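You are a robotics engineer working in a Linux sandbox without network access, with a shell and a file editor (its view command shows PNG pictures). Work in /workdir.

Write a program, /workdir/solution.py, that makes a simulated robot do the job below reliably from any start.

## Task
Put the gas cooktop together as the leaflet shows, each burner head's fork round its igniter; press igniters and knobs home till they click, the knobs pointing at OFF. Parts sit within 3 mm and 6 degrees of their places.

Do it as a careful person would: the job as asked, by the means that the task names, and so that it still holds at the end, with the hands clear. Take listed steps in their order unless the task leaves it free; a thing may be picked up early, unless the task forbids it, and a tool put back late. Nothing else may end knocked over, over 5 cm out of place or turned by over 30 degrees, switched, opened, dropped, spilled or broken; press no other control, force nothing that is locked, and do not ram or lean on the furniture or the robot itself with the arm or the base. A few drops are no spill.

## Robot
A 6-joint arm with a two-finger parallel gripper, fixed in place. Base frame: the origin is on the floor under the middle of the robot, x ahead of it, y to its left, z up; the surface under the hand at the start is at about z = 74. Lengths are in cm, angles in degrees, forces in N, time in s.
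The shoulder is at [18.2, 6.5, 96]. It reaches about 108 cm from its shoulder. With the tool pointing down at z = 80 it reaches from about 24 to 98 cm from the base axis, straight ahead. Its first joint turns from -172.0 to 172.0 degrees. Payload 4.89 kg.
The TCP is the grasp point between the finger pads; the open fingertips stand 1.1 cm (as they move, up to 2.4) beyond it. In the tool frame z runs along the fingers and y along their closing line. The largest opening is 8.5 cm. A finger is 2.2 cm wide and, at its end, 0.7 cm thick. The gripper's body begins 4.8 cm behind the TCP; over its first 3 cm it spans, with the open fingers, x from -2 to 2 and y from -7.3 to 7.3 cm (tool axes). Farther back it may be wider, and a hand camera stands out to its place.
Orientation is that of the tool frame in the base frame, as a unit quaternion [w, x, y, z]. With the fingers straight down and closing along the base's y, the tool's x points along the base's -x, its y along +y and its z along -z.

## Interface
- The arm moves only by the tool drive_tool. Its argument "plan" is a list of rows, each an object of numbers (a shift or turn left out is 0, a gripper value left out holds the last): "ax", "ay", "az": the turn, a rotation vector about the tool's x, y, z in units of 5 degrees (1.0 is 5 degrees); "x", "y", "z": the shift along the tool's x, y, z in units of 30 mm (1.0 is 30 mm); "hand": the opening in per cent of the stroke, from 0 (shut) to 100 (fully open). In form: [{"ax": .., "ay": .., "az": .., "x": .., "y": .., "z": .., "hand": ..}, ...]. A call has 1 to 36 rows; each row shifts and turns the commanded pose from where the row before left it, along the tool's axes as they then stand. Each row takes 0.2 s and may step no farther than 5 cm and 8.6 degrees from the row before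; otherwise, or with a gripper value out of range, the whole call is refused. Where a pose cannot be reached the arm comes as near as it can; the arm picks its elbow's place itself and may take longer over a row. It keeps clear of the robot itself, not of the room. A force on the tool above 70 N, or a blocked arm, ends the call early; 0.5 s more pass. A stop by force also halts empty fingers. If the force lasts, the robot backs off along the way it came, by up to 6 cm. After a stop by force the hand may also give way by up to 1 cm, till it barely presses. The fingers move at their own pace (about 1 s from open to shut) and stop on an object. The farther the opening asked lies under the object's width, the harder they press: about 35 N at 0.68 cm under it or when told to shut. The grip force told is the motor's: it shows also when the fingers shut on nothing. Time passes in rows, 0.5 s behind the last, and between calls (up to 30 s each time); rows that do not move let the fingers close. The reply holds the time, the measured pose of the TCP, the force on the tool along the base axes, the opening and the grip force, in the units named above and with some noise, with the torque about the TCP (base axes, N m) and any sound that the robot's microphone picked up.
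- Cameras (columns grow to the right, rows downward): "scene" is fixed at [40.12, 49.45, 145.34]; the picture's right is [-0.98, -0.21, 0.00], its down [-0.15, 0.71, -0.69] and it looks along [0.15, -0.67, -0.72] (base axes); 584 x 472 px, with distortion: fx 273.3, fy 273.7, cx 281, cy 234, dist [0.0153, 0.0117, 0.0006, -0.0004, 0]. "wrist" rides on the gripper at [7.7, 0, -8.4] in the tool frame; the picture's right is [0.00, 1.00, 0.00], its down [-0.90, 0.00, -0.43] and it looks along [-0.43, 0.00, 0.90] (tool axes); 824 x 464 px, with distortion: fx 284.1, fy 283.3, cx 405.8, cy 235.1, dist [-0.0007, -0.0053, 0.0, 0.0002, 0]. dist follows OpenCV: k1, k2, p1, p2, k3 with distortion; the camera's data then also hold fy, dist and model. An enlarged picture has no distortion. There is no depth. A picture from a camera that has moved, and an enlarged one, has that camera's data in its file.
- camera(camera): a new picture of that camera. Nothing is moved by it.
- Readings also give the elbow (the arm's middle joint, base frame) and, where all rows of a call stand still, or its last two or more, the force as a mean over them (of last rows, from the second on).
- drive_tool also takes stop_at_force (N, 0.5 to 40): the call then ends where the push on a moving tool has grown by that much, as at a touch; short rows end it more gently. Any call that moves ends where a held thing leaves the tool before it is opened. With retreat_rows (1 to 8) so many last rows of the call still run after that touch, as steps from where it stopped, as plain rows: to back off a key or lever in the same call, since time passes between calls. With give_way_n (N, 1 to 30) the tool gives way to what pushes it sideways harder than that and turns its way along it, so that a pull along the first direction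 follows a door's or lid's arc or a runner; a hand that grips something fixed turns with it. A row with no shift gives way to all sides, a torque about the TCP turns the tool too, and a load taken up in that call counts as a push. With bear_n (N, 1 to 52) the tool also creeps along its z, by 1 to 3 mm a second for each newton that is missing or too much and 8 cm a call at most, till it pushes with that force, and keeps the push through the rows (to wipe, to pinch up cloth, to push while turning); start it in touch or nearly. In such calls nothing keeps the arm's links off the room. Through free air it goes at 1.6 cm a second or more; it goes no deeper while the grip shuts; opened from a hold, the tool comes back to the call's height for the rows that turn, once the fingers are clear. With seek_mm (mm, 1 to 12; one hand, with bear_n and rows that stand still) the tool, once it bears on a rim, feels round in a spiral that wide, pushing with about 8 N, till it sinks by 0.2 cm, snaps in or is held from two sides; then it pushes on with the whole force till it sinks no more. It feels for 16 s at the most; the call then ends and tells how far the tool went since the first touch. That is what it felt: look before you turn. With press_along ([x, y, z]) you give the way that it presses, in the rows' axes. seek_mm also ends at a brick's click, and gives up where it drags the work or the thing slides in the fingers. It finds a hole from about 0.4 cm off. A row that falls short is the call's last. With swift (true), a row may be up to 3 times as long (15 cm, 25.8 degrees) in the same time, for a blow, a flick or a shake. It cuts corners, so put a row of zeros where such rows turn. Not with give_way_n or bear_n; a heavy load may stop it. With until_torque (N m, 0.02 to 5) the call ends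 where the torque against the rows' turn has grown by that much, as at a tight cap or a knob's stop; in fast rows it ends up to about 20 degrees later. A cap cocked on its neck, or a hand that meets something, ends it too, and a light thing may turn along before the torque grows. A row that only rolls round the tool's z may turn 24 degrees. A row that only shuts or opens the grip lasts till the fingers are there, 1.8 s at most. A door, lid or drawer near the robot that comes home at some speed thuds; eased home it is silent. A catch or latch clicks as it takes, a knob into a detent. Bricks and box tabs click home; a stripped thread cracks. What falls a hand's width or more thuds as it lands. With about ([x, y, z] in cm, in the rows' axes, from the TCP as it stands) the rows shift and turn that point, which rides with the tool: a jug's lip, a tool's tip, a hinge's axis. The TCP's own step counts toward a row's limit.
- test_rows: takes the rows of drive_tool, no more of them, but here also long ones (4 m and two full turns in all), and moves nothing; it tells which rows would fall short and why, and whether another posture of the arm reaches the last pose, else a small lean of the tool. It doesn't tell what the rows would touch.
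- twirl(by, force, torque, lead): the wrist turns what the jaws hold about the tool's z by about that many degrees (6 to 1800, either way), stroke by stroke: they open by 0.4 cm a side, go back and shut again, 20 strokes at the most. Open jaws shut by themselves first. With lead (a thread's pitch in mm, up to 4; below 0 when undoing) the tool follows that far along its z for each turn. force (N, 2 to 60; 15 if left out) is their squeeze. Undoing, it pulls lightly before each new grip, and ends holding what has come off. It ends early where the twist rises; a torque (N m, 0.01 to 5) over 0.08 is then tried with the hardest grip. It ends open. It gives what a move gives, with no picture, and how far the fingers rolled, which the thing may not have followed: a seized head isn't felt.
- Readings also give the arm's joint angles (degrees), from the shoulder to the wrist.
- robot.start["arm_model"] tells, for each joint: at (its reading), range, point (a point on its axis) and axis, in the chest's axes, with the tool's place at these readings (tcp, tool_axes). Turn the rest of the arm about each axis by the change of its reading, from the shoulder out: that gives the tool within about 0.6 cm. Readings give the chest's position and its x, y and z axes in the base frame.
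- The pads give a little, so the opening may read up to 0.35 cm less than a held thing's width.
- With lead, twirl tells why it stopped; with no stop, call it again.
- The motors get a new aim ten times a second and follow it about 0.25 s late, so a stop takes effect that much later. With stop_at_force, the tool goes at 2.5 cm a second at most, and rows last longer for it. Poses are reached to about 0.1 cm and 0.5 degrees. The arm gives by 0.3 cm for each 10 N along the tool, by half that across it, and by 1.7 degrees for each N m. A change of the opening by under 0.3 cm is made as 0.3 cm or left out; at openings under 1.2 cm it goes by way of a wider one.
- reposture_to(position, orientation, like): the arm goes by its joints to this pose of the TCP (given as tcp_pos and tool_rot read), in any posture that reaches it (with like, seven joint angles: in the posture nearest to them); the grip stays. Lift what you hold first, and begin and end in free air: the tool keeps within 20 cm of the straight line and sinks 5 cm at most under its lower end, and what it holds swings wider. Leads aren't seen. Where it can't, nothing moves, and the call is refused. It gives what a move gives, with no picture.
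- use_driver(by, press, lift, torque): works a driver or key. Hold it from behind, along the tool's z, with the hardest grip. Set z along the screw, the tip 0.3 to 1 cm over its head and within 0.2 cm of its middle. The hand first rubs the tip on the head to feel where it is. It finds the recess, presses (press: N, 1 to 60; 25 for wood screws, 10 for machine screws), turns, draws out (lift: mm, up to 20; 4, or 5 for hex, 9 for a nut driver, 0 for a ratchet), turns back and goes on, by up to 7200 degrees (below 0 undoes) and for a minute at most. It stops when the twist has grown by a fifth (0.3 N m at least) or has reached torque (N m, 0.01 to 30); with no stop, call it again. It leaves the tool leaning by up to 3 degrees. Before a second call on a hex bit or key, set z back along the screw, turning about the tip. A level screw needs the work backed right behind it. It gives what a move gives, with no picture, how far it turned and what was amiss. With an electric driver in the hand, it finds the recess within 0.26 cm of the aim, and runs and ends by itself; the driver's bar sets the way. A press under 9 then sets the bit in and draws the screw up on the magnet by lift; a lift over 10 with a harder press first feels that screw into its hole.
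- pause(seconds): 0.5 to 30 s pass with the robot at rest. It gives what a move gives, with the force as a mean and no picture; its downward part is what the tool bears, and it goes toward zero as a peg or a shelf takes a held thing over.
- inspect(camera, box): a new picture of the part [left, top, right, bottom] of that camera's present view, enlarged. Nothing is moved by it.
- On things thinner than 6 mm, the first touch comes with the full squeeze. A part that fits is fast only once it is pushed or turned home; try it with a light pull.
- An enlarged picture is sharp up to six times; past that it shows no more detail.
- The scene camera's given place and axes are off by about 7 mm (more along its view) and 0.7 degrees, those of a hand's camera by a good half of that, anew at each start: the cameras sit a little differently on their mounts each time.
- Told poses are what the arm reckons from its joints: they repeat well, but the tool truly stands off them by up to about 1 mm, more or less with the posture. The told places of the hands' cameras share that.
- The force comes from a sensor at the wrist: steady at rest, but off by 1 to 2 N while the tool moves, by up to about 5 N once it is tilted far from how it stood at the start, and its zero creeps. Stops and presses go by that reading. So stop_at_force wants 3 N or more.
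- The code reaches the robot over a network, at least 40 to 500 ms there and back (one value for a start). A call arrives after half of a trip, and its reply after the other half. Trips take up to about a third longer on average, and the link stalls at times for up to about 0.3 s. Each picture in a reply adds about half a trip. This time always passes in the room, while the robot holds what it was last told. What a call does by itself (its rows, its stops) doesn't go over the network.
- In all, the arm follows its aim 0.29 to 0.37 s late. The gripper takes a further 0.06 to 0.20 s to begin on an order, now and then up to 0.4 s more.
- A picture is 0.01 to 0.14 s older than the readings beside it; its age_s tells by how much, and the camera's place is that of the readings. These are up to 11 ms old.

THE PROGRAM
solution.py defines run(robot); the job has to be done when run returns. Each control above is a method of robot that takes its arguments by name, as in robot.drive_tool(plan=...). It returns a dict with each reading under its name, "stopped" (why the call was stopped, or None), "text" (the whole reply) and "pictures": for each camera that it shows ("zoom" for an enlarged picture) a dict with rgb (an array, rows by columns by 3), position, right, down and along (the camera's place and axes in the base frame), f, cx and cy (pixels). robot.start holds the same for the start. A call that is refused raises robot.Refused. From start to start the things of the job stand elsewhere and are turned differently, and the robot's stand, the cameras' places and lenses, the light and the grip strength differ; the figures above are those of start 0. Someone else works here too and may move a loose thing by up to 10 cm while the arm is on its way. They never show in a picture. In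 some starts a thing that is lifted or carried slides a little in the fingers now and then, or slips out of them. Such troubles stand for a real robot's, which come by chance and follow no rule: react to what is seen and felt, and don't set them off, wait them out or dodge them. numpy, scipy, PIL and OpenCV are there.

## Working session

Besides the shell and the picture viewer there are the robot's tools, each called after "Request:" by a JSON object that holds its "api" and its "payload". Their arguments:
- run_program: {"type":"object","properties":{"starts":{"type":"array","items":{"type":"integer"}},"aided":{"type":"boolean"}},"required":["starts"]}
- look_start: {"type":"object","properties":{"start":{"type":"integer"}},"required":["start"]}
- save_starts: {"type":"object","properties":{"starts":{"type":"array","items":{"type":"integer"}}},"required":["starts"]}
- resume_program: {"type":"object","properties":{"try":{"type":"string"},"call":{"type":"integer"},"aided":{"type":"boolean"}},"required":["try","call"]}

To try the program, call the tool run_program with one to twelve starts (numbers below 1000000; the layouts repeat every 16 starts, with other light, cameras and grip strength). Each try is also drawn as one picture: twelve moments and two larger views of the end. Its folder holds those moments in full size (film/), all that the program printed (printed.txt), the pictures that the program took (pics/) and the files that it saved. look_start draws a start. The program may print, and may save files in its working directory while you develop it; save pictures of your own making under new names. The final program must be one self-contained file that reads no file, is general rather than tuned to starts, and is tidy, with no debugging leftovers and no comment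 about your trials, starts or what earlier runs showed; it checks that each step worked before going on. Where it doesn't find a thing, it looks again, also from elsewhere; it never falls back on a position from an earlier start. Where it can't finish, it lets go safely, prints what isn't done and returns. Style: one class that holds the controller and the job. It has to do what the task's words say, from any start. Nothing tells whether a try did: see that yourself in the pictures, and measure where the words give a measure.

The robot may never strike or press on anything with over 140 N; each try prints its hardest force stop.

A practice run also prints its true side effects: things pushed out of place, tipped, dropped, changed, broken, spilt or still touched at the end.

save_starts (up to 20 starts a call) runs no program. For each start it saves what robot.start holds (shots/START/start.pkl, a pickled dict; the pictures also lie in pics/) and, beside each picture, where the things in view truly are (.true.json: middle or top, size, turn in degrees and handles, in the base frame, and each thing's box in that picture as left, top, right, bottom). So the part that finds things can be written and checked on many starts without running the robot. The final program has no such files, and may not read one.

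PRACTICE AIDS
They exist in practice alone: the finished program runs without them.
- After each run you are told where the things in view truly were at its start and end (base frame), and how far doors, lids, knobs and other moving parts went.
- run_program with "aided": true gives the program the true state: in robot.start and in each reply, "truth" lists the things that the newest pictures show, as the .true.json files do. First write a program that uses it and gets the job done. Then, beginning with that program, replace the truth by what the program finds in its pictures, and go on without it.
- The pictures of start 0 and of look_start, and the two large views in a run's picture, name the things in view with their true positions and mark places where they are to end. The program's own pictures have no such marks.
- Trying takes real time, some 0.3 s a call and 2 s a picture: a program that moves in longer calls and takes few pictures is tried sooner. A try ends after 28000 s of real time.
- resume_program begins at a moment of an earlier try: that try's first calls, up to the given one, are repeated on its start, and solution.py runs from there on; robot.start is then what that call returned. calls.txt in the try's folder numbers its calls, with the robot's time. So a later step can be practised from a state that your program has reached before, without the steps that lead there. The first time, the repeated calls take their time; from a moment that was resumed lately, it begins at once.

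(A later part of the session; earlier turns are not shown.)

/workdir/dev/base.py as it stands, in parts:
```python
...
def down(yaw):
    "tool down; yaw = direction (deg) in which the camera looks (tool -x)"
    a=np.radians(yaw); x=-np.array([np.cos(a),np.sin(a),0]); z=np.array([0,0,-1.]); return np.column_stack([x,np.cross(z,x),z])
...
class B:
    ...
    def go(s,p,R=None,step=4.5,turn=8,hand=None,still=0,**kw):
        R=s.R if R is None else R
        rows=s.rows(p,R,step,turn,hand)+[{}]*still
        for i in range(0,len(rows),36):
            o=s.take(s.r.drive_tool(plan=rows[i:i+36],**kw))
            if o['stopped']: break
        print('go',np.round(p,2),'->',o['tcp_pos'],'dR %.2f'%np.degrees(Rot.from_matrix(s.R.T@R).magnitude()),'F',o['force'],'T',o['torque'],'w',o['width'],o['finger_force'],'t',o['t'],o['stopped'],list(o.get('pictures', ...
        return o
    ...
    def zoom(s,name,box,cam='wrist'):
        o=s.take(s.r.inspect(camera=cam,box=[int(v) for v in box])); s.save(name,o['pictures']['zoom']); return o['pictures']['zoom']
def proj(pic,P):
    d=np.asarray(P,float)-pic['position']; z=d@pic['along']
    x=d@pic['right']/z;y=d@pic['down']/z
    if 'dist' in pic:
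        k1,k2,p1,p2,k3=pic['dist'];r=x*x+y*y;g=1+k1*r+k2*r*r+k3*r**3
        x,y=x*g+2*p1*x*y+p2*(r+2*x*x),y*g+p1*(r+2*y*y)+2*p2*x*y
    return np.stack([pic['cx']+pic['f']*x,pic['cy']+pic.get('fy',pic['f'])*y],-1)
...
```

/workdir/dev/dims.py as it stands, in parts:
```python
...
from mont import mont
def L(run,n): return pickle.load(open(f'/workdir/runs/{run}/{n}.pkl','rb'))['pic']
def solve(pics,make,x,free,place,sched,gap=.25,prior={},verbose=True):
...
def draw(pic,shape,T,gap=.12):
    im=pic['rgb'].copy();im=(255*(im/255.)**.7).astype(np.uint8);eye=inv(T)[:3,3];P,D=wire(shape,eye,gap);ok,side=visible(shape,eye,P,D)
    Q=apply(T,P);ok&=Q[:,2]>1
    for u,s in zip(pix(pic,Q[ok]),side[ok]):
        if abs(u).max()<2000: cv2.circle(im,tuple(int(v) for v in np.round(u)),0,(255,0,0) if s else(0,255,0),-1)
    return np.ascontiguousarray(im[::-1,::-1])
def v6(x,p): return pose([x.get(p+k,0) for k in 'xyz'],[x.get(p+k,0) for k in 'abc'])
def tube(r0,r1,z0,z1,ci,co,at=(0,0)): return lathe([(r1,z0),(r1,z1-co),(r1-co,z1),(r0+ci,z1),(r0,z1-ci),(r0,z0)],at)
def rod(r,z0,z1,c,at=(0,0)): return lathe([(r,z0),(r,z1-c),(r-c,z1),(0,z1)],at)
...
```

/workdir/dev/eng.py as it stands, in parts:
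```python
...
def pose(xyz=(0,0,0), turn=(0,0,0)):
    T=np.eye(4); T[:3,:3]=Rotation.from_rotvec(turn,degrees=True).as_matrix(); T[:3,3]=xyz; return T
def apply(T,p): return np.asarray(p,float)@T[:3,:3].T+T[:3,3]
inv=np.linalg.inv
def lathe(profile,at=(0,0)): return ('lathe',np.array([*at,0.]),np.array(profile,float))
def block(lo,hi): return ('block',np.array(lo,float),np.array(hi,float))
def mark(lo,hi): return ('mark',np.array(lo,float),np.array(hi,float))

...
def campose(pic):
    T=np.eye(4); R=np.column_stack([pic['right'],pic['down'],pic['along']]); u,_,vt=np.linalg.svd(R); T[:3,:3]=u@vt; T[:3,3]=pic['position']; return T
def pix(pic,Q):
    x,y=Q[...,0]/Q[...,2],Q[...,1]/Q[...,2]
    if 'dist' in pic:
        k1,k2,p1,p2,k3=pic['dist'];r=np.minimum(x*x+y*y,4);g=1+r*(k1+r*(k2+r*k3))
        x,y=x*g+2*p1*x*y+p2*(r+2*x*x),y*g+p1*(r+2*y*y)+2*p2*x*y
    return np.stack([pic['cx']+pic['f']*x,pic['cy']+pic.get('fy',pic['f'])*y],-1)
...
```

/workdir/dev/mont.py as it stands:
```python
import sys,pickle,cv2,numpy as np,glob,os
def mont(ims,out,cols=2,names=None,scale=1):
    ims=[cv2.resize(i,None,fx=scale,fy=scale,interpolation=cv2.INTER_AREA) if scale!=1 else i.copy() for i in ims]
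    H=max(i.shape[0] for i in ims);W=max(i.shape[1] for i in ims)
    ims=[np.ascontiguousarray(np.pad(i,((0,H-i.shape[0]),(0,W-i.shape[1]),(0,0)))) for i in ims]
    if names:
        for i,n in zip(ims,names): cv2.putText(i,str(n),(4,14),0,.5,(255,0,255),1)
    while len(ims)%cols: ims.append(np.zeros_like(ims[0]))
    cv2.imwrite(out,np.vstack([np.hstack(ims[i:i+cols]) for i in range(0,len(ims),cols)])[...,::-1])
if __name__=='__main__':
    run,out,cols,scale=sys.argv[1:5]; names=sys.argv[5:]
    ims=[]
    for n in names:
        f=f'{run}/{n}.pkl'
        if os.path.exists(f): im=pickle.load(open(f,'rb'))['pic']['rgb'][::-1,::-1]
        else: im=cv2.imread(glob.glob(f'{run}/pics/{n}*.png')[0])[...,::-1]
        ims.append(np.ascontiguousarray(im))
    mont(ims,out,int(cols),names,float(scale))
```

View /workdir/v/m1.png

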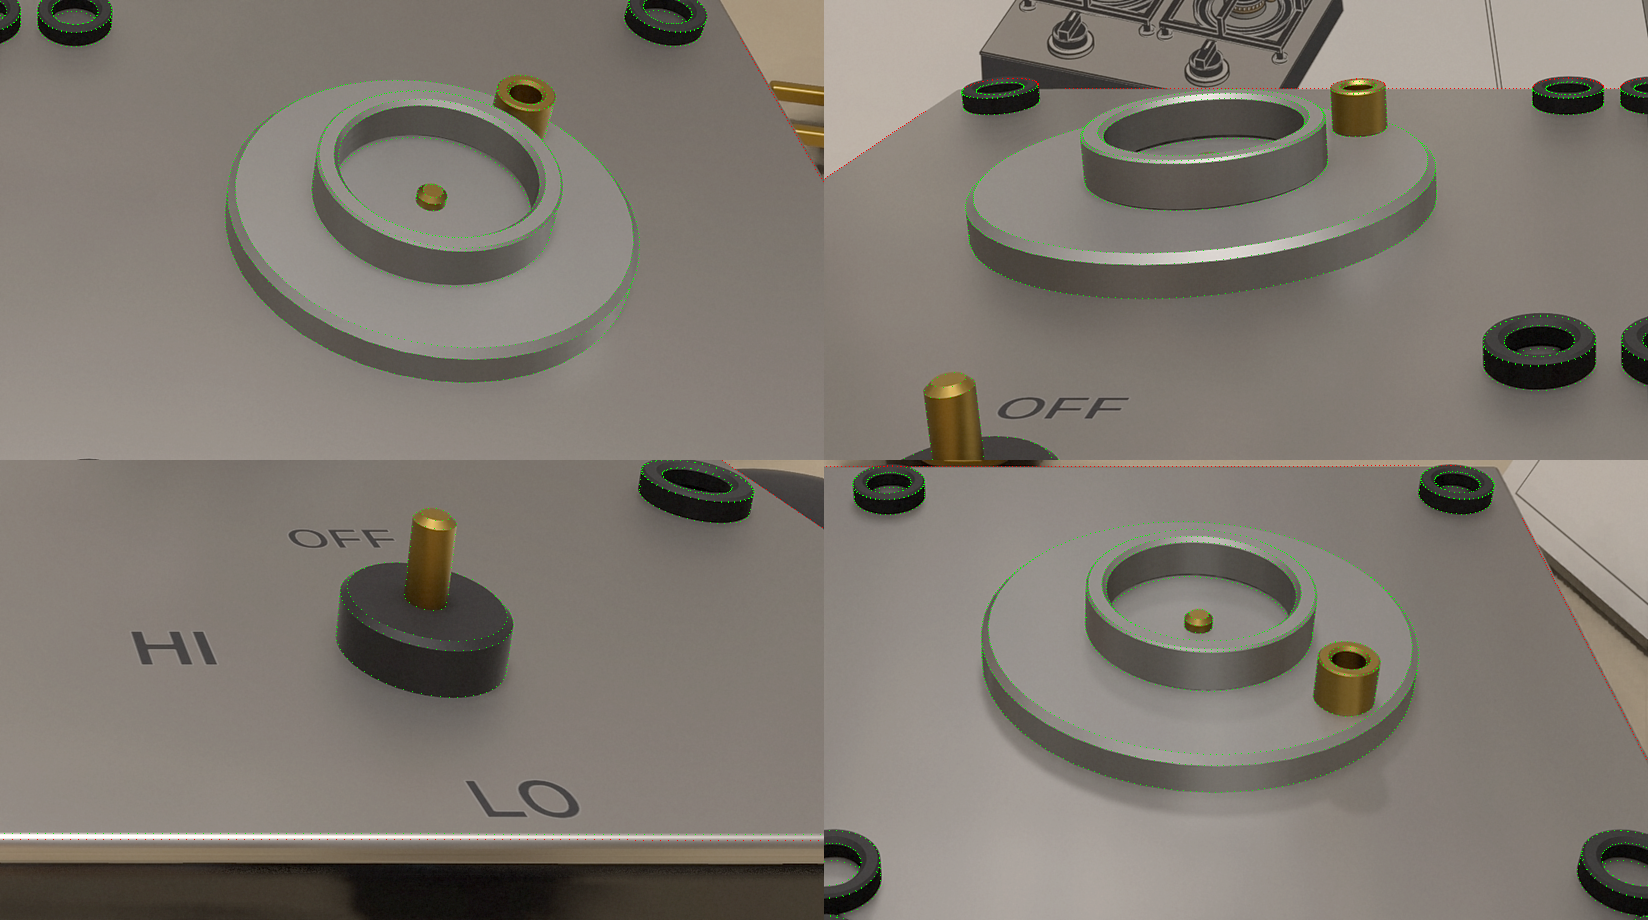

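```bash
cd /workdir/dev
cat > d3.py <<'E'
from dims import *
np.set_printoptions(precision=3,suppress=True)
M=v6(pickle.load(open('hob1.pkl','rb')),'_m')
ims=[]
def run(name,pics,make,x,xy,yaw=0,Z=74,extra=np.eye(4),sched=[(24,8),(16,5),(10,3),(6,2),(4,1.2),(4,1)],fixed=(),gap=.08,free_yaw=False):
    dims=[k for k in x if k not in fixed];x=dict(x,_x=xy[0],_y=xy[1],_z=Z,_c=yaw)
    place=lambda x,i:inv(campose(pics[i])@M)@v6(x,'_')@extra
    P=['_x','_y','_z']+['_c']*free_yaw
    pr={k:(x[k],.02) for k in dims};pr['_z']=(Z,.003)
    x=solve(pics,make,x,P,place,sched[:2],gap=gap,prior=pr,verbose=False)
    x=solve(pics,make,x,P+dims,place,sched,gap=gap,prior=pr,verbose=False)
    print(name,{k:round(float(x[k]),3) for k in x})
    ims.extend(draw(p,make(x),place(x,i),gap=gap*1.5) for i,p in enumerate(pics[:2]))
G=lambda x:type('G',(),x)
two=lambda i:[L('005_start0',f'p{i}{s}') for s in'ab']
def ring(x):
    g=G(x);return [lathe([(g.ro,0),(g.ro,g.h),(g.ro-g.t,g.h),(g.rf,g.f),(g.rg,g.f),(g.ri+g.u,g.hi),(g.ri,g.hi),(g.ri,0)])]
run('ringL',two(1),ring,dict(ro=6.5,h=1.2,t=.2,rf=6.1,f=.3,rg=5.1,ri=4.75,u=.2,hi=.8),(82.5,16.3),gap=.2)
run('ringS',two(6),ring,dict(ro=6.,h=1.2,t=.2,rf=5.6,f=.3,rg=4.6,ri=4.25,u=.2,hi=.8),(21.6,-38.8),gap=.2)
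def head(x):
    g=G(x);return [lathe([(g.rs,0),(g.rs,g.z0),(g.r-g.c0,g.z0),(g.r,g.z0+g.c0),(g.r,g.h-g.c),(g.r-g.c,g.h),(g.ri+g.ci,g.h),(g.ri,g.h-g.ci),(g.ri,g.f),(0,g.f)]),block((g.r-.3,g.a,g.p0),(g.l,g.b,g.p1)),block((g.r-.3,-g.b,g.p0),(g.l,-g.a,g.p1))]
hd=dict(rs=1.85,z0=.9,c0=.03,h=2.1,c=.05,ci=.1,f=1.5,a=.72,b=1.02,p0=.9,p1=1.35)
run('headL',two(2),head,dict(hd,r=2.9,ri=2.25,l=4.3),(83.6+.7*.83,-6.7-.7*.56),146,free_yaw=True)
run('headS',two(7),head,dict(hd,r=2.4,ri=1.75,l=3.8),(58.1-.7*.84,-52.7-.7*.54),33,free_yaw=True)
mont(ims,'/workdir/v/m1.png',2,scale=.85);ims.clear()
def cap(x):
    g=G(x);return [lathe([(g.rs,0),(g.rs,g.z0),(g.r,g.z0),(g.r,g.z1),(g.r-g.c,g.z2),(0,1.4)])]
run('capL',two(3),cap,dict(rs=2.1,z0=.5,r=2.9,z1=1.1,c=.15,z2=1.25),(68,9.8),fixed=['rs'])
run('capS',two(8),cap,dict(rs=1.6,z0=.5,r=2.4,z1=1.1,c=.15,z2=1.25),(52.2,-47.5),fixed=['rs'])
def bez(x):
    g=G(x);return [tube(g.ri,g.r,0,g.h,g.ci,g.co)]
run('bezel',two(10),bez,dict(ri=1.28,r=2.5,h=.8,ci=.12,co=.08),(39.4,-34.5))
def knob(x):
    g=G(x);return [rod(g.r,0,g.h,g.c),block((-g.w,-g.l,g.h),(g.w,g.l,g.H)),mark((-g.mw,g.m0,g.H),(g.mw,g.m1,g.H))]
kn=dict(r=1.9,h=1.7,c=.08,w=.58,l=1.8,H=3.,mw=.15,m0=.3,m1=1.7)
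run('knob',two(11),knob,kn,(65.6,-3.8),21,free_yaw=True)
run('knob',two(13),knob,kn,(46.9,-22.9),-40,free_yaw=True)
def ign(x):
    g=G(x);return [lathe([(0,-g.pl),(g.pr-g.pc,-g.pl),(g.pr,g.pc-g.pl),(g.pr,0),(g.r,0),(g.r,g.h-g.c),(g.r-g.c,g.h),(g.er,g.h),(g.er,g.eh),(0,g.eh)])]
ig=dict(pl=.9,pr=.3,pc=.08,r=.6,h=1.6,c=.15,er=.08,eh=2.)
for i,xy,yaw in((12,(56.9,-13.1),-12.97+127),(14,(53.7,-15.2),-15.8-7)):
    e=np.array([np.cos(np.radians(yaw)),np.sin(np.radians(yaw))])
    run('ign',two(i),ign,ig,np.array(xy)-.55*e,yaw,Z=74.6,extra=pose(turn=(0,90,0)),free_yaw=True,gap=.04)
mont([ims[i] for i in(0,1,4,5,6,7,10,11)],'/workdir/v/m2.png',2,scale=.85);ims.clear()
def sup(x):
    g=G(x);S=[]
    for k in range(4):
        R=pose(turn=(0,0,90*k))
        for lo,hi in(((-g.a+g.w,g.a-g.w,g.z0),(g.a+g.w,g.a+g.w,g.z1)),((-g.aw,g.a-g.pw,g.z1),(g.aw,g.a+g.pw,g.z2)),((-g.aw,g.i,g.z2),(g.aw,g.o,g.z3))):
            p,q=apply(R,lo),apply(R,hi);S.append(block(np.minimum(p,q),np.maximum(p,q)))
        S.append(lathe([(0,0),(g.r-g.c,0),(g.r,g.c),(g.r,g.z0)],apply(R,(g.a,g.a,0))[:2]))
    return S
run('sup',[L('006_start0',f's{k}') for k in range(5)],sup,dict(a=7.1,w=.38,z0=1.5,z1=2.3,aw=.3,pw=.38,z2=4.3,z3=5.4,i=2.2,o=7.5,r=.45,c=.1),(36.6,-54.1),87,free_yaw=True,gap=.3)
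mont(ims,'/workdir/v/m3.png',2,scale=.85);ims.clear()
E
time python3 d3.py
```

```text
ringL {'ro': 6.491, 'h': 1.169, 't': 0.205, 'rf': 6.015, 'f': 0.441, 'rg': 5.069, 'ri': 4.682, 'u': 0.2, 'hi': 0.863, '_x': 82.38, '_y': 16.436, '_z': 74.005, '_c': 0.0}
ringS {'ro': 6.003, 'h': 1.128, 't': 0.208, 'rf': 5.525, 'f': 0.391, 'rg': 4.575, 'ri': 4.187, 'u': 0.206, 'hi': 0.821, '_x': 21.468, '_y': -38.764, '_z': 74.001, '_c': 0.0}
headL {'rs': 1.851, 'z0': 0.832, 'c0': 0.005, 'h': 2.06, 'c': 0.009, 'ci': 0.101, 'f': 1.47, 'a': 0.726, 'b': 1.043, 'p0': 0.939, 'p1': 1.368, 'r': 2.871, 'ri': 2.288, 'l': 4.294, '_x': 84.062, '_y': -6.998, '_z': 73.998, '_c': 145.737}
headS {'rs': 1.837, 'z0': 0.851, 'c0': 0.002, 'h': 2.059, 'c': 0.047, 'ci': 0.103, 'f': 1.467, 'a': 0.735, 'b': 1.026, 'p0': 0.898, 'p1': 1.332, 'r': 2.4, 'ri': 1.793, 'l': 3.79, '_x': 57.391, '_y': -52.989, '_z': 73.998, '_c': 32.537}
capL {'rs': 2.1, 'z0': 0.542, 'r': 2.889, 'z1': 1.118, 'c': 0.101, 'z2': 1.233, '_x': 67.88, '_y': 9.823, '_z': 74.001, '_c': 0.0}
capS {'rs': 1.6, 'z0': 0.557, 'r': 2.387, 'z1': 1.127, 'c': 0.045, 'z2': 1.226, '_x': 52.065, '_y': -47.469, '_z': 74.001, '_c': 0.0}
bezel {'ri': 1.27, 'r': 2.5, 'h': 0.752, 'ci': 0.138, 'co': 0.065, '_x': 39.303, '_y': -34.412, '_z': 74.001, '_c': 0.0}
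knob {'r': 1.889, 'h': 1.684, 'c': 0.104, 'w': 0.582, 'l': 1.775, 'H': 2.98, 'mw': 0.156, 'm0': 0.3, 'm1': 1.702, '_x': 65.417, '_y': -3.729, '_z': 73.999, '_c': 20.722}
knob {'r': 1.888, 'h': 1.665, 'c': 0.105, 'w': 0.579, 'l': 1.817, 'H': 2.99, 'mw': 0.159, 'm0': 0.3, 'm1': 1.706, '_x': 46.732, '_y': -22.826, '_z': 73.999, '_c': -39.775}
ign {'pl': 0.896, 'pr': 0.29, 'pc': 0.092, 'r': 0.595, 'h': 1.619, 'c': 0.153, 'er': 0.076, 'eh': 2.009, '_x': 57.055, '_y': -13.558, '_z': 74.587, '_c': 117.52}
ign {'pl': 0.891, 'pr': 0.289, 'pc': 0.006, 'r': 0.561, 'h': 1.614, 'c': 0.151, 'er': 0.07, 'eh': 1.996, '_x': 53.088, '_y': -14.936, '_z': 74.597, '_c': -23.966}
sup {'a': 7.104, 'w': 0.351, 'z0': 1.604, 'z1': 2.427, 'aw': 0.332, 'pw': 0.357, 'z2': 4.337, 'z3': 5.319, 'i': 2.213, 'o': 7.462, 'r': 0.443, 'c': 0.078, '_x': 36.464, '_y': -54.045, '_z': 74.004, '_c': 87.317}
real	0m4.217s
user	0m4.252s
sys	0m0.139s
```

View /workdir/v/m1.png

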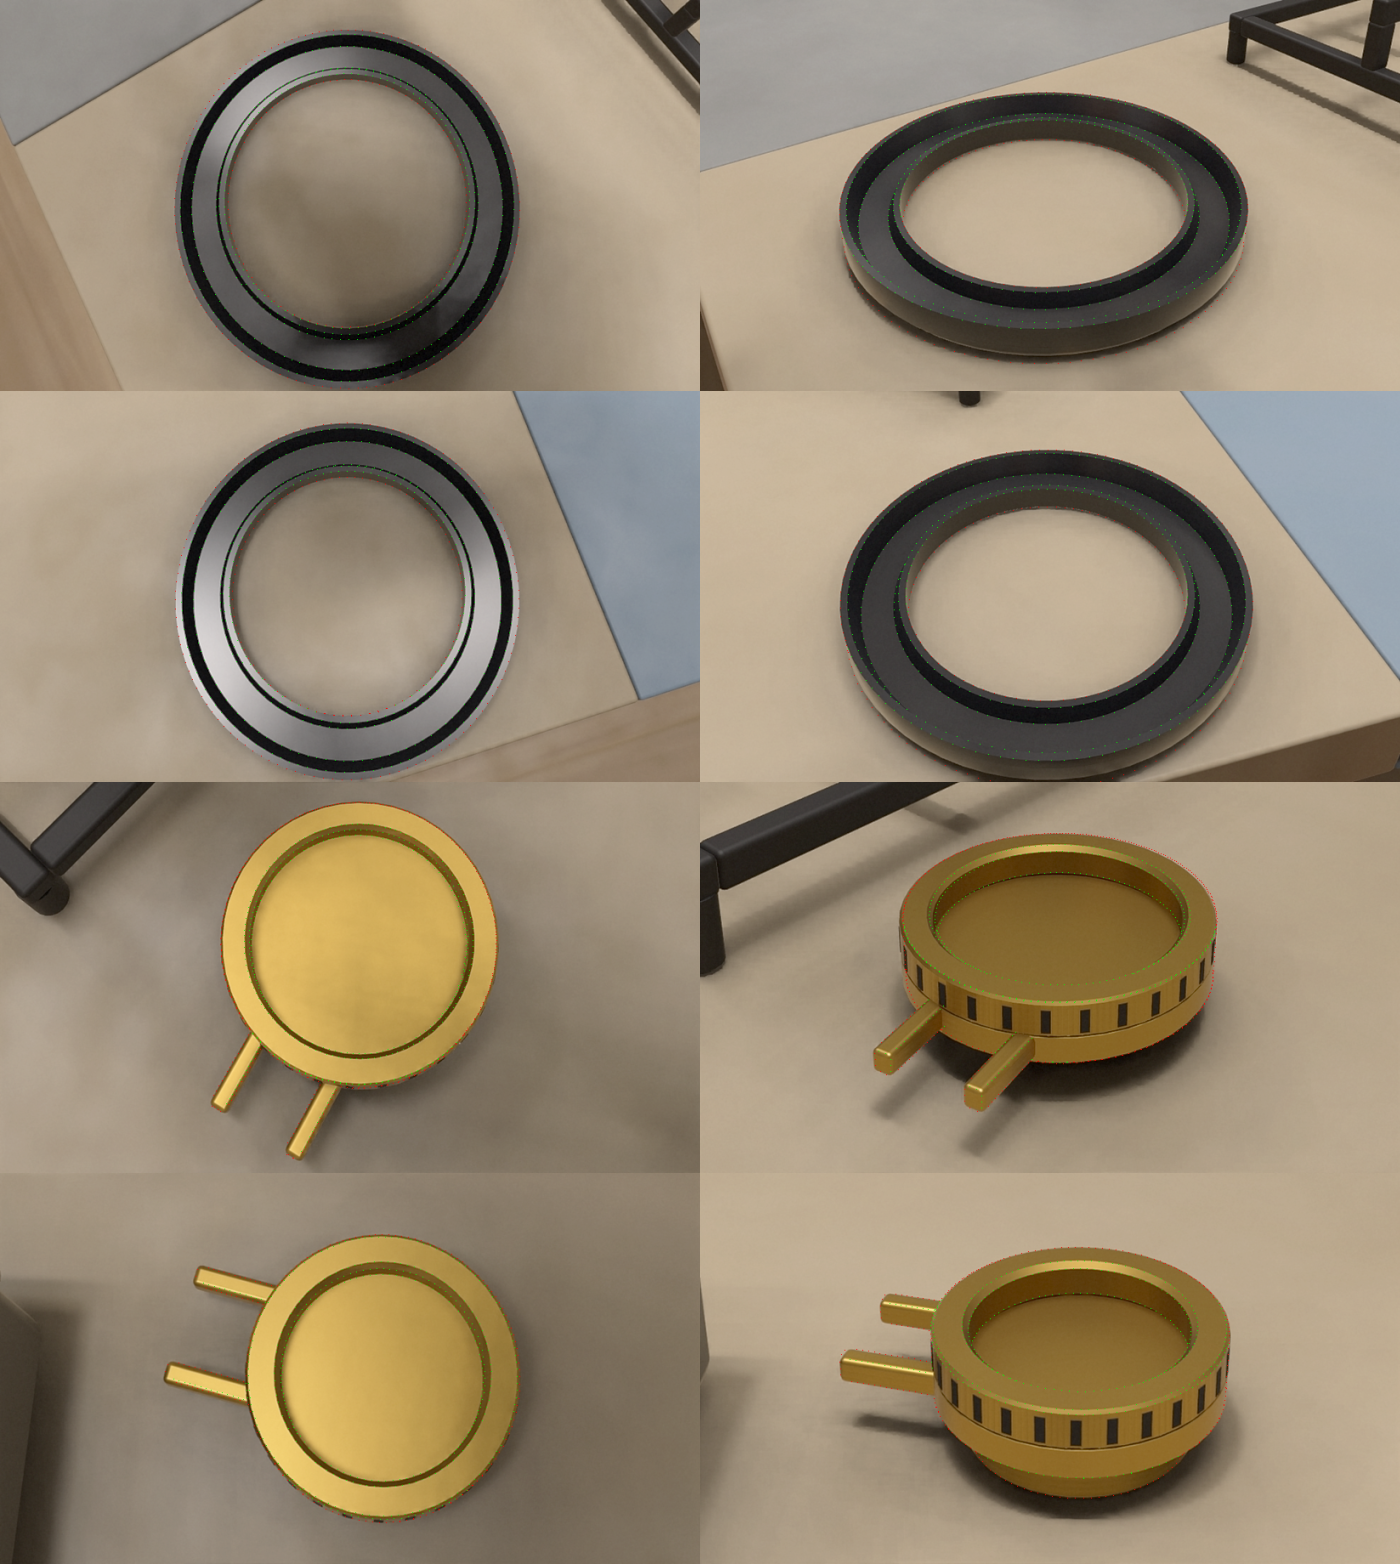

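View /workdir/v/m2.png

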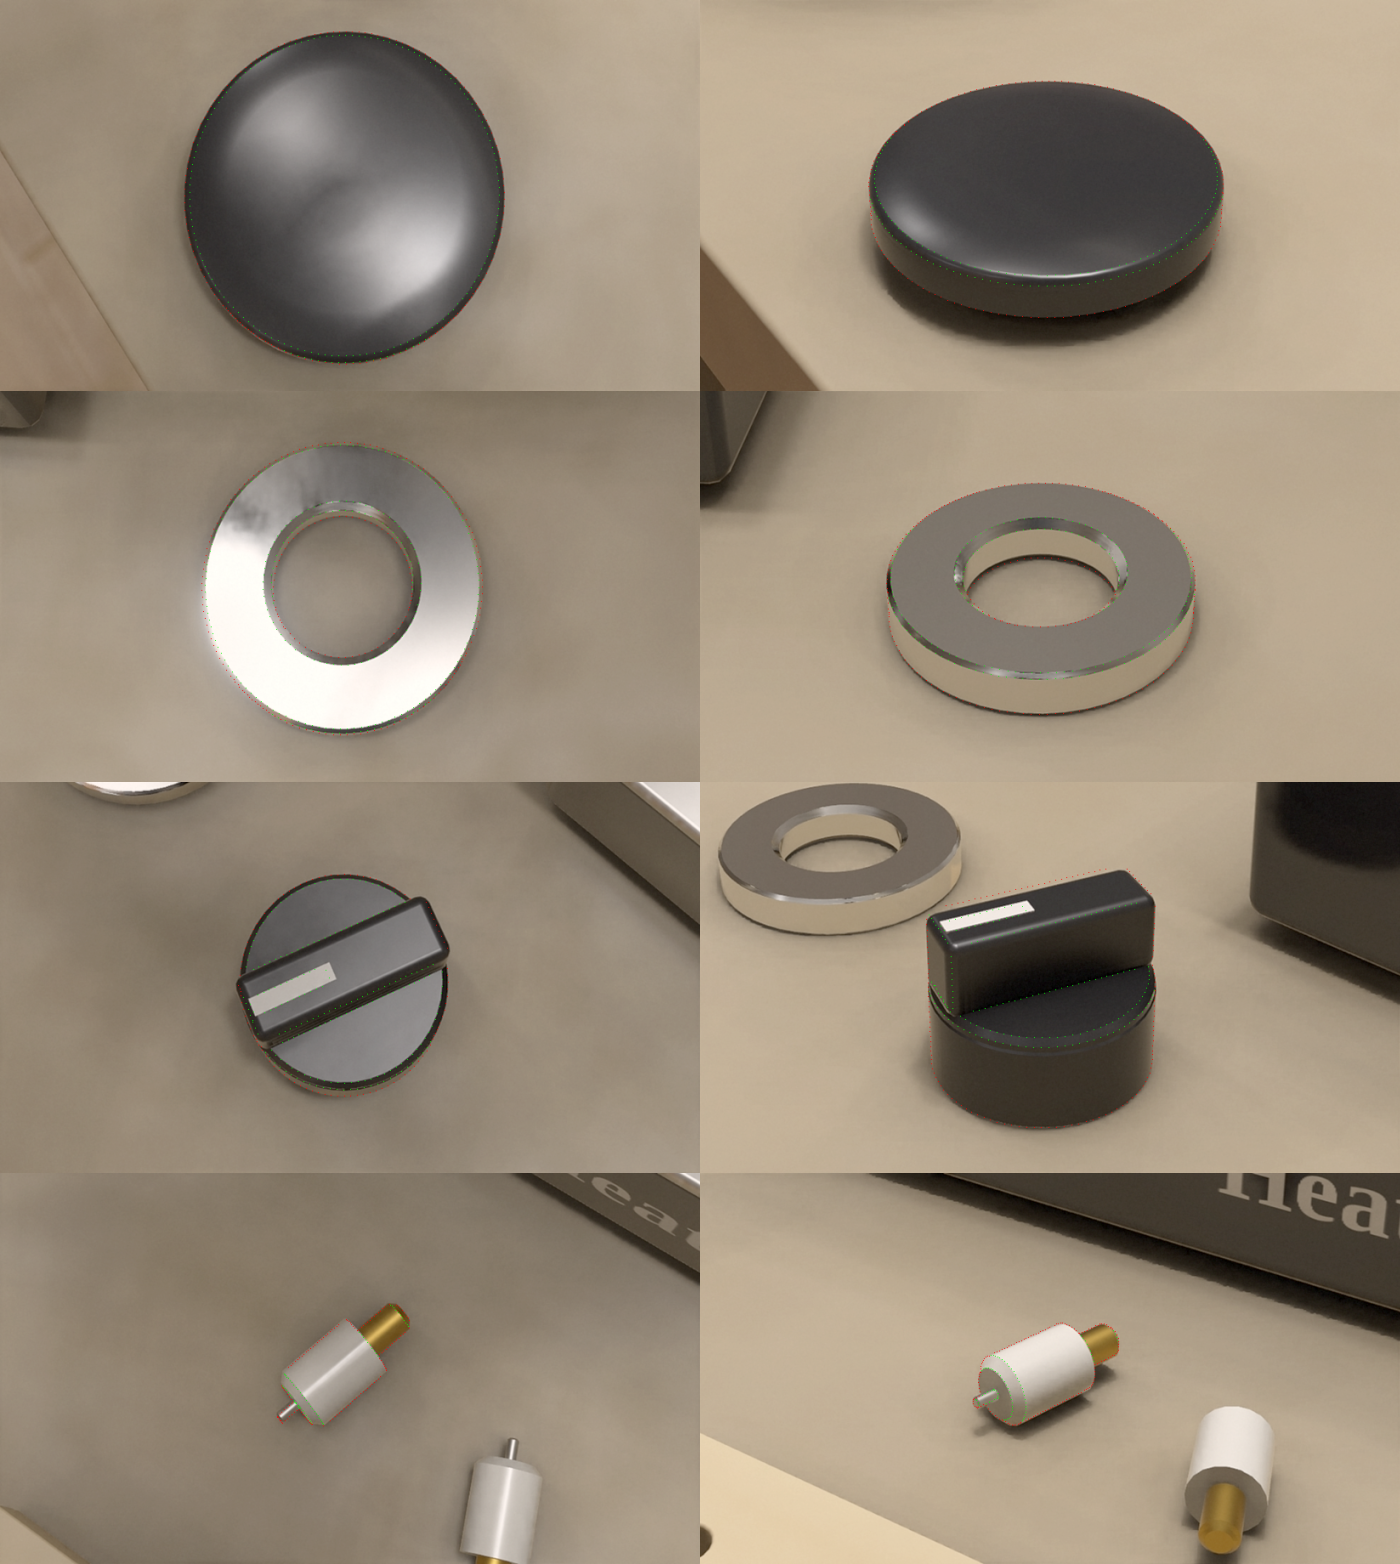

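```bash
cd /workdir
cat > dev/e1.py <<'E'
def run(robot):
    b=B(robot)
    sc=robot.start['pictures']['scene']; a=sc['along'][:2]/np.linalg.norm(sc['along'][:2]); az=np.degrees(np.arctan2(a[1],a[0]))
    P=np.r_[sc['position'][:2]+a*38,116.]
    print(az,P)
    for k,(yaw,w) in enumerate([(az-90,1.2),(az-180,1.2),(az-180,6.),(az-180,8.5)]):
        R=down(yaw); b.go(P,R,hand=w/.085,still=3); b.go(b.p,still=2)
        u=proj(sc,P+[0,0,10]); b.zoom(f'g{k}',[max(0,u[0]-120),max(0,u[1]-100),u[0]+120,u[1]+100],'scene')
        u=proj(sc,P+[0,0,1]); b.zoom(f'h{k}',[u[0]-60,max(0,u[1]-45),u[0]+60,u[1]+45],'scene')
E
cat dev/base.py dev/e1.py > solution.py
```

```text
(no output)
```

Request:
{"api": "run_program", "payload": {"starts": [1]}}

```text
start 1: the program crashed; ended at 4 s after 3 calls; force stops 0; side effects: none; picture: runs/008_start1/film.png
truly, at the start (base frame, cm): two-burner cooktop body middle [71.1, -33.1, 77.6], turned -132.0 degrees; large drip ring middle [90.1, 11.0, 74.6], turned 66.0 degrees; large burner head middle [97.0, -24.5, 75.0], turned 19.0 degrees; large flame cap middle [86.1, -11.4, 74.7], turned -160.0 degrees; pan support middle [110.8, -10.3, 76.7], turned -112.0 degrees; chrome bezel middle [67.7, -2.5, 74.4], turned 143.0 degrees; small drip ring middle [32.0, -49.4, 74.6], turned -115.0 degrees; small burner head middle [57.1, -55.0, 75.0], turned 24.0 degrees; small flame cap middle [47.3, -44.9, 74.7], turned -108.0 degrees; pan support middle [43.3, -67.0, 76.7], turned -78.0 degrees; chrome bezel middle [64.3, -66.1, 74.4], turned -32.0 degrees; gas knob middle [75.2, -4.9, 75.5], turned -109.0 degrees; white igniter middle [64.7, -8.9, 74.6], turned -92.0 degrees; gas knob middle [44.9, -28.9, 75.5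], turned 139.0 degrees; white igniter middle [56.1, -24.0, 74.6], turned -2.0 degrees
truly, at the end (base frame, cm): two-burner cooktop body middle [71.1, -33.1, 77.6], turned -132.0 degrees; large drip ring middle [90.1, 11.0, 74.6], turned 66.0 degrees; large burner head middle [97.0, -24.5, 75.0], turned 19.0 degrees; large flame cap middle [86.1, -11.4, 74.7], turned -160.0 degrees; pan support middle [110.8, -10.3, 76.7], turned -112.0 degrees; chrome bezel middle [67.7, -2.5, 74.4], turned 143.0 degrees; small drip ring middle [32.0, -49.4, 74.6], turned -115.0 degrees; small burner head middle [57.1, -55.0, 75.0], turned 24.0 degrees; small flame cap middle [47.3, -44.9, 74.7], turned -108.0 degrees; pan support middle [43.3, -67.0, 76.7], turned -78.0 degrees; chrome bezel middle [64.3, -66.1, 74.4], turned -32.0 degrees; gas knob middle [75.2, -4.9, 75.5], turned -109.0 degrees; white igniter middle [64.7, -8.9, 74.6], turned -92.0 degrees; gas knob middle [44.9, -28.9, 75.5], turned 139.0 degrees; white igniter middle [56.1, -24.0, 74.6], turned -2.0 degrees
63.7058755216802 [ 39.00321174 -30.59178927 116.        ]
go [ 39.   -30.59 116.  ] -> [39.0, -30.61, 115.98] dR 0.06 F [-0.4, -0.5, 0.2] T [0.07, -0.05, -0.01] w 1.2 0.2 t 2.7 None []
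go [ 39.   -30.61 115.98] -> [38.99, -30.61, 115.99] dR 0.00 F [0.0, -0.6, -0.1] T [0.08, 0.01, 0.0] w 1.2 0.0 t 4.0 None []
Traceback (most recent call last):
  File "solution.py", line 69, in run
    u=proj(sc,P+[0,0,10]); b.zoom(f'g{k}',[max(0,u[0]-120),max(0,u[1]-100),u[0]+120,u[1]+100],'scene')
                           ~~~~~~^^^^^^^^^^^^^^^^^^^^^^^^^^^^^^^^^^^^^^^^^^^^^^^^^^^^^^^^^^^^^^^^^^^^^
  File "solution.py", line 44, in zoom
    o=s.take(s.r.inspect(camera=cam,box=[int(v) for v in box])); s.save(name,o['pictures']['zoom']); return o['pictures']['zoom']
             ~~~~~~~~~~~^^^^^^^^^^^^^^^^^^^^^^^^^^^^^^^^^^^^^^
Refused: -83 is not a number from 0 to 472
```

```bash
cd /workdir && sed -i "s|P=np.r_\[sc\['position'\]\[:2\]+a\*38,116.\]|P=np.r_[sc['position'][:2]+a*50,119.]|; s|max(0,u\[1\]-100),u\[0\]+120,u\[1\]+100|max(0,u[1]-65),u[0]+80,u[1]+65|; s|u\[0\]-120|u[0]-80|; s|u\[0\]-60,max(0,u\[1\]-45),u\[0\]+60,u\[1\]+45|u[0]-49,max(0,u[1]-45),u[0]+49,u[1]+35|" dev/e1.py && cat dev/base.py dev/e1.py > solution.py
```

```text
(no output)
```

Request:
{"api": "run_program", "payload": {"starts": [3]}}

```text
start 3: the program ran to its end; ended at 19 s after 16 calls; force stops 0; side effects: none; picture: runs/009_start3/film.png
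truly, at the start (base frame, cm): two-burner cooktop body middle [69.9, -31.4, 77.6], turned -134.0 degrees; large drip ring middle [96.6, 14.5, 74.6], turned -166.0 degrees; large burner head middle [88.8, -15.3, 75.0], turned -148.0 degrees; large flame cap middle [81.0, 7.1, 74.7], turned 144.0 degrees; pan support middle [101.8, -7.8, 76.7], turned -50.0 degrees; chrome bezel middle [66.7, -6.7, 74.4], turned -157.0 degrees; small drip ring middle [23.1, -47.7, 74.6], turned -102.0 degrees; small burner head middle [47.0, -40.6, 75.0], turned 109.0 degrees; small flame cap middle [41.7, -51.7, 74.7], turned -76.0 degrees; pan support middle [52.2, -64.5, 76.7], turned 24.0 degrees; chrome bezel middle [41.7, -30.1, 74.4], turned -116.0 degrees; gas knob middle [82.4, -7.4, 75.5], turned -119.0 degrees; white igniter middle [60.2, -16.1, 74.6], turned 163.0 degrees; gas knob middle [32.4, -39.1, 75.5], turned 54.0 degrees; white igniter middle [52.6, -20.4, 74.6], turned -27.0 degrees; igniter holder middle [54.2, -13.1, 74.8], turned -135.0 degrees
truly, at the end (base frame, cm): two-burner cooktop body middle [69.9, -31.4, 77.6], turned -134.0 degrees; large drip ring middle [96.6, 14.5, 74.6], turned -166.0 degrees; large burner head middle [88.8, -15.3, 75.0], turned -148.0 degrees; large flame cap middle [81.0, 7.1, 74.7], turned 144.0 degrees; pan support middle [101.8, -7.8, 76.7], turned -50.0 degrees; chrome bezel middle [66.7, -6.7, 74.4], turned -157.0 degrees; small drip ring middle [23.1, -47.7, 74.6], turned -102.0 degrees; small burner head middle [47.0, -40.6, 75.0], turned 109.0 degrees; small flame cap middle [41.7, -51.7, 74.7], turned -76.0 degrees; pan support middle [52.2, -64.5, 76.7], turned 24.0 degrees; chrome bezel middle [41.7, -30.1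, 74.4], turned -116.0 degrees; gas knob middle [82.4, -7.4, 75.5], turned -119.0 degrees; white igniter middle [60.2, -16.1, 74.6], turned 163.0 degrees; gas knob middle [32.4, -39.1, 75.5], turned 54.0 degrees; white igniter middle [52.6, -20.4, 74.6], turned -27.0 degrees
-69.18534044432579 [ 57.98730665   2.68326055 119.        ]
go [ 57.99   2.68 119.  ] -> [57.95, 2.63, 119.01] dR 0.17 F [0.4, -0.7, 0.0] T [0.1, 0.06, 0.0] w 1.2 0.1 t 5.3 None []
go [ 57.95   2.63 119.01] -> [57.95, 2.64, 119.01] dR 0.16 F [0.5, -0.5, 0.2] T [0.08, 0.07, -0.02] w 1.2 0.1 t 6.8 None []
go [ 57.99   2.68 119.  ] -> [57.98, 2.53, 119.03] dR 61.62 F [1.0, -1.0, -0.1] T [0.13, 0.15, -0.02] w 1.2 0.0 t 9.2 None []
go [ 57.98   2.53 119.03] -> [57.99, 2.53, 119.03] dR 0.11 F [1.0, -1.0, 0.0] T [0.15, 0.15, -0.02] w 1.2 0.1 t 10.7 None []
go [ 57.99   2.68 119.  ] -> [57.9, 2.43, 119.02] dR 61.62 F [0.2, 0.2, 0.1] T [-0.02, 0.01, -0.01] w 6.07 0.0 t 13.0 None []
go [ 57.9    2.43 119.02] -> [57.9, 2.43, 119.02] dR 0.00 F [0.3, 0.1, -0.2] T [-0.01, 0.04, -0.01] w 6.07 0.0 t 14.4 None []
go [ 57.99   2.68 119.  ] -> [57.96, 2.33, 119.02] dR 61.04 F [-0.2, -0.1, -0.1] T [0.02, -0.03, 0.0] w 8.51 0.0 t 16.8 None []
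go [ 57.96   2.33 119.02] -> [57.96, 2.33, 119.02] dR 0.00 F [0.1, 0.3, -0.7] T [-0.04, 0.01, 0.0] w 8.51 0.1 t 18.2 None []
```

```bash
cd /workdir/dev && cat > d4.py <<'E'
from dims import *
import glob
run=sorted(glob.glob('../runs/*'))[-1];ims=[]
for n,ax in(('g0',0),('g1',1),('g2',1),('g3',1)):
    d=pickle.load(open(f'{run}/{n}.pkl','rb'));p=d['pic'];T=np.eye(4);T[:3,:3]=d['R'];T[:3,3]=d['p']
    s=.04;u,z=np.meshgrid(np.arange(-9 if ax else -7,9 if ax else 13,s),np.arange(-24,4,s));P=np.zeros(u.shape+(3,));P[...,ax]=u;P[...,2]=z
    im=cv2.remap(p['rgb'],pix(p,apply(inv(campose(p))@T,P)).astype(np.float32),None,cv2.INTER_LINEAR);im=(255*(im/255.)**.55).astype(np.uint8)
    for k in range(-24,14,2):
        x=int((k-u[0,0])/s);y=int((k+24)/s)
        if 0<=x<im.shape[1]:im[::4,x]=(255,0,0) if k==0 else(0,255,0);cv2.putText(im,str(k),(x+2,im.shape[0]-5),0,.4,(0,0,255))
        if 0<=y<im.shape[0]:im[y,::4]=(255,0,0) if k==0 else(0,255,0);cv2.putText(im,str(k),(2,y-2),0,.4,(0,0,255))
    ims.append(im)
mont(ims,'../v/m1.png',4)
E
python3 d4.py
```

```text
(no output)
```

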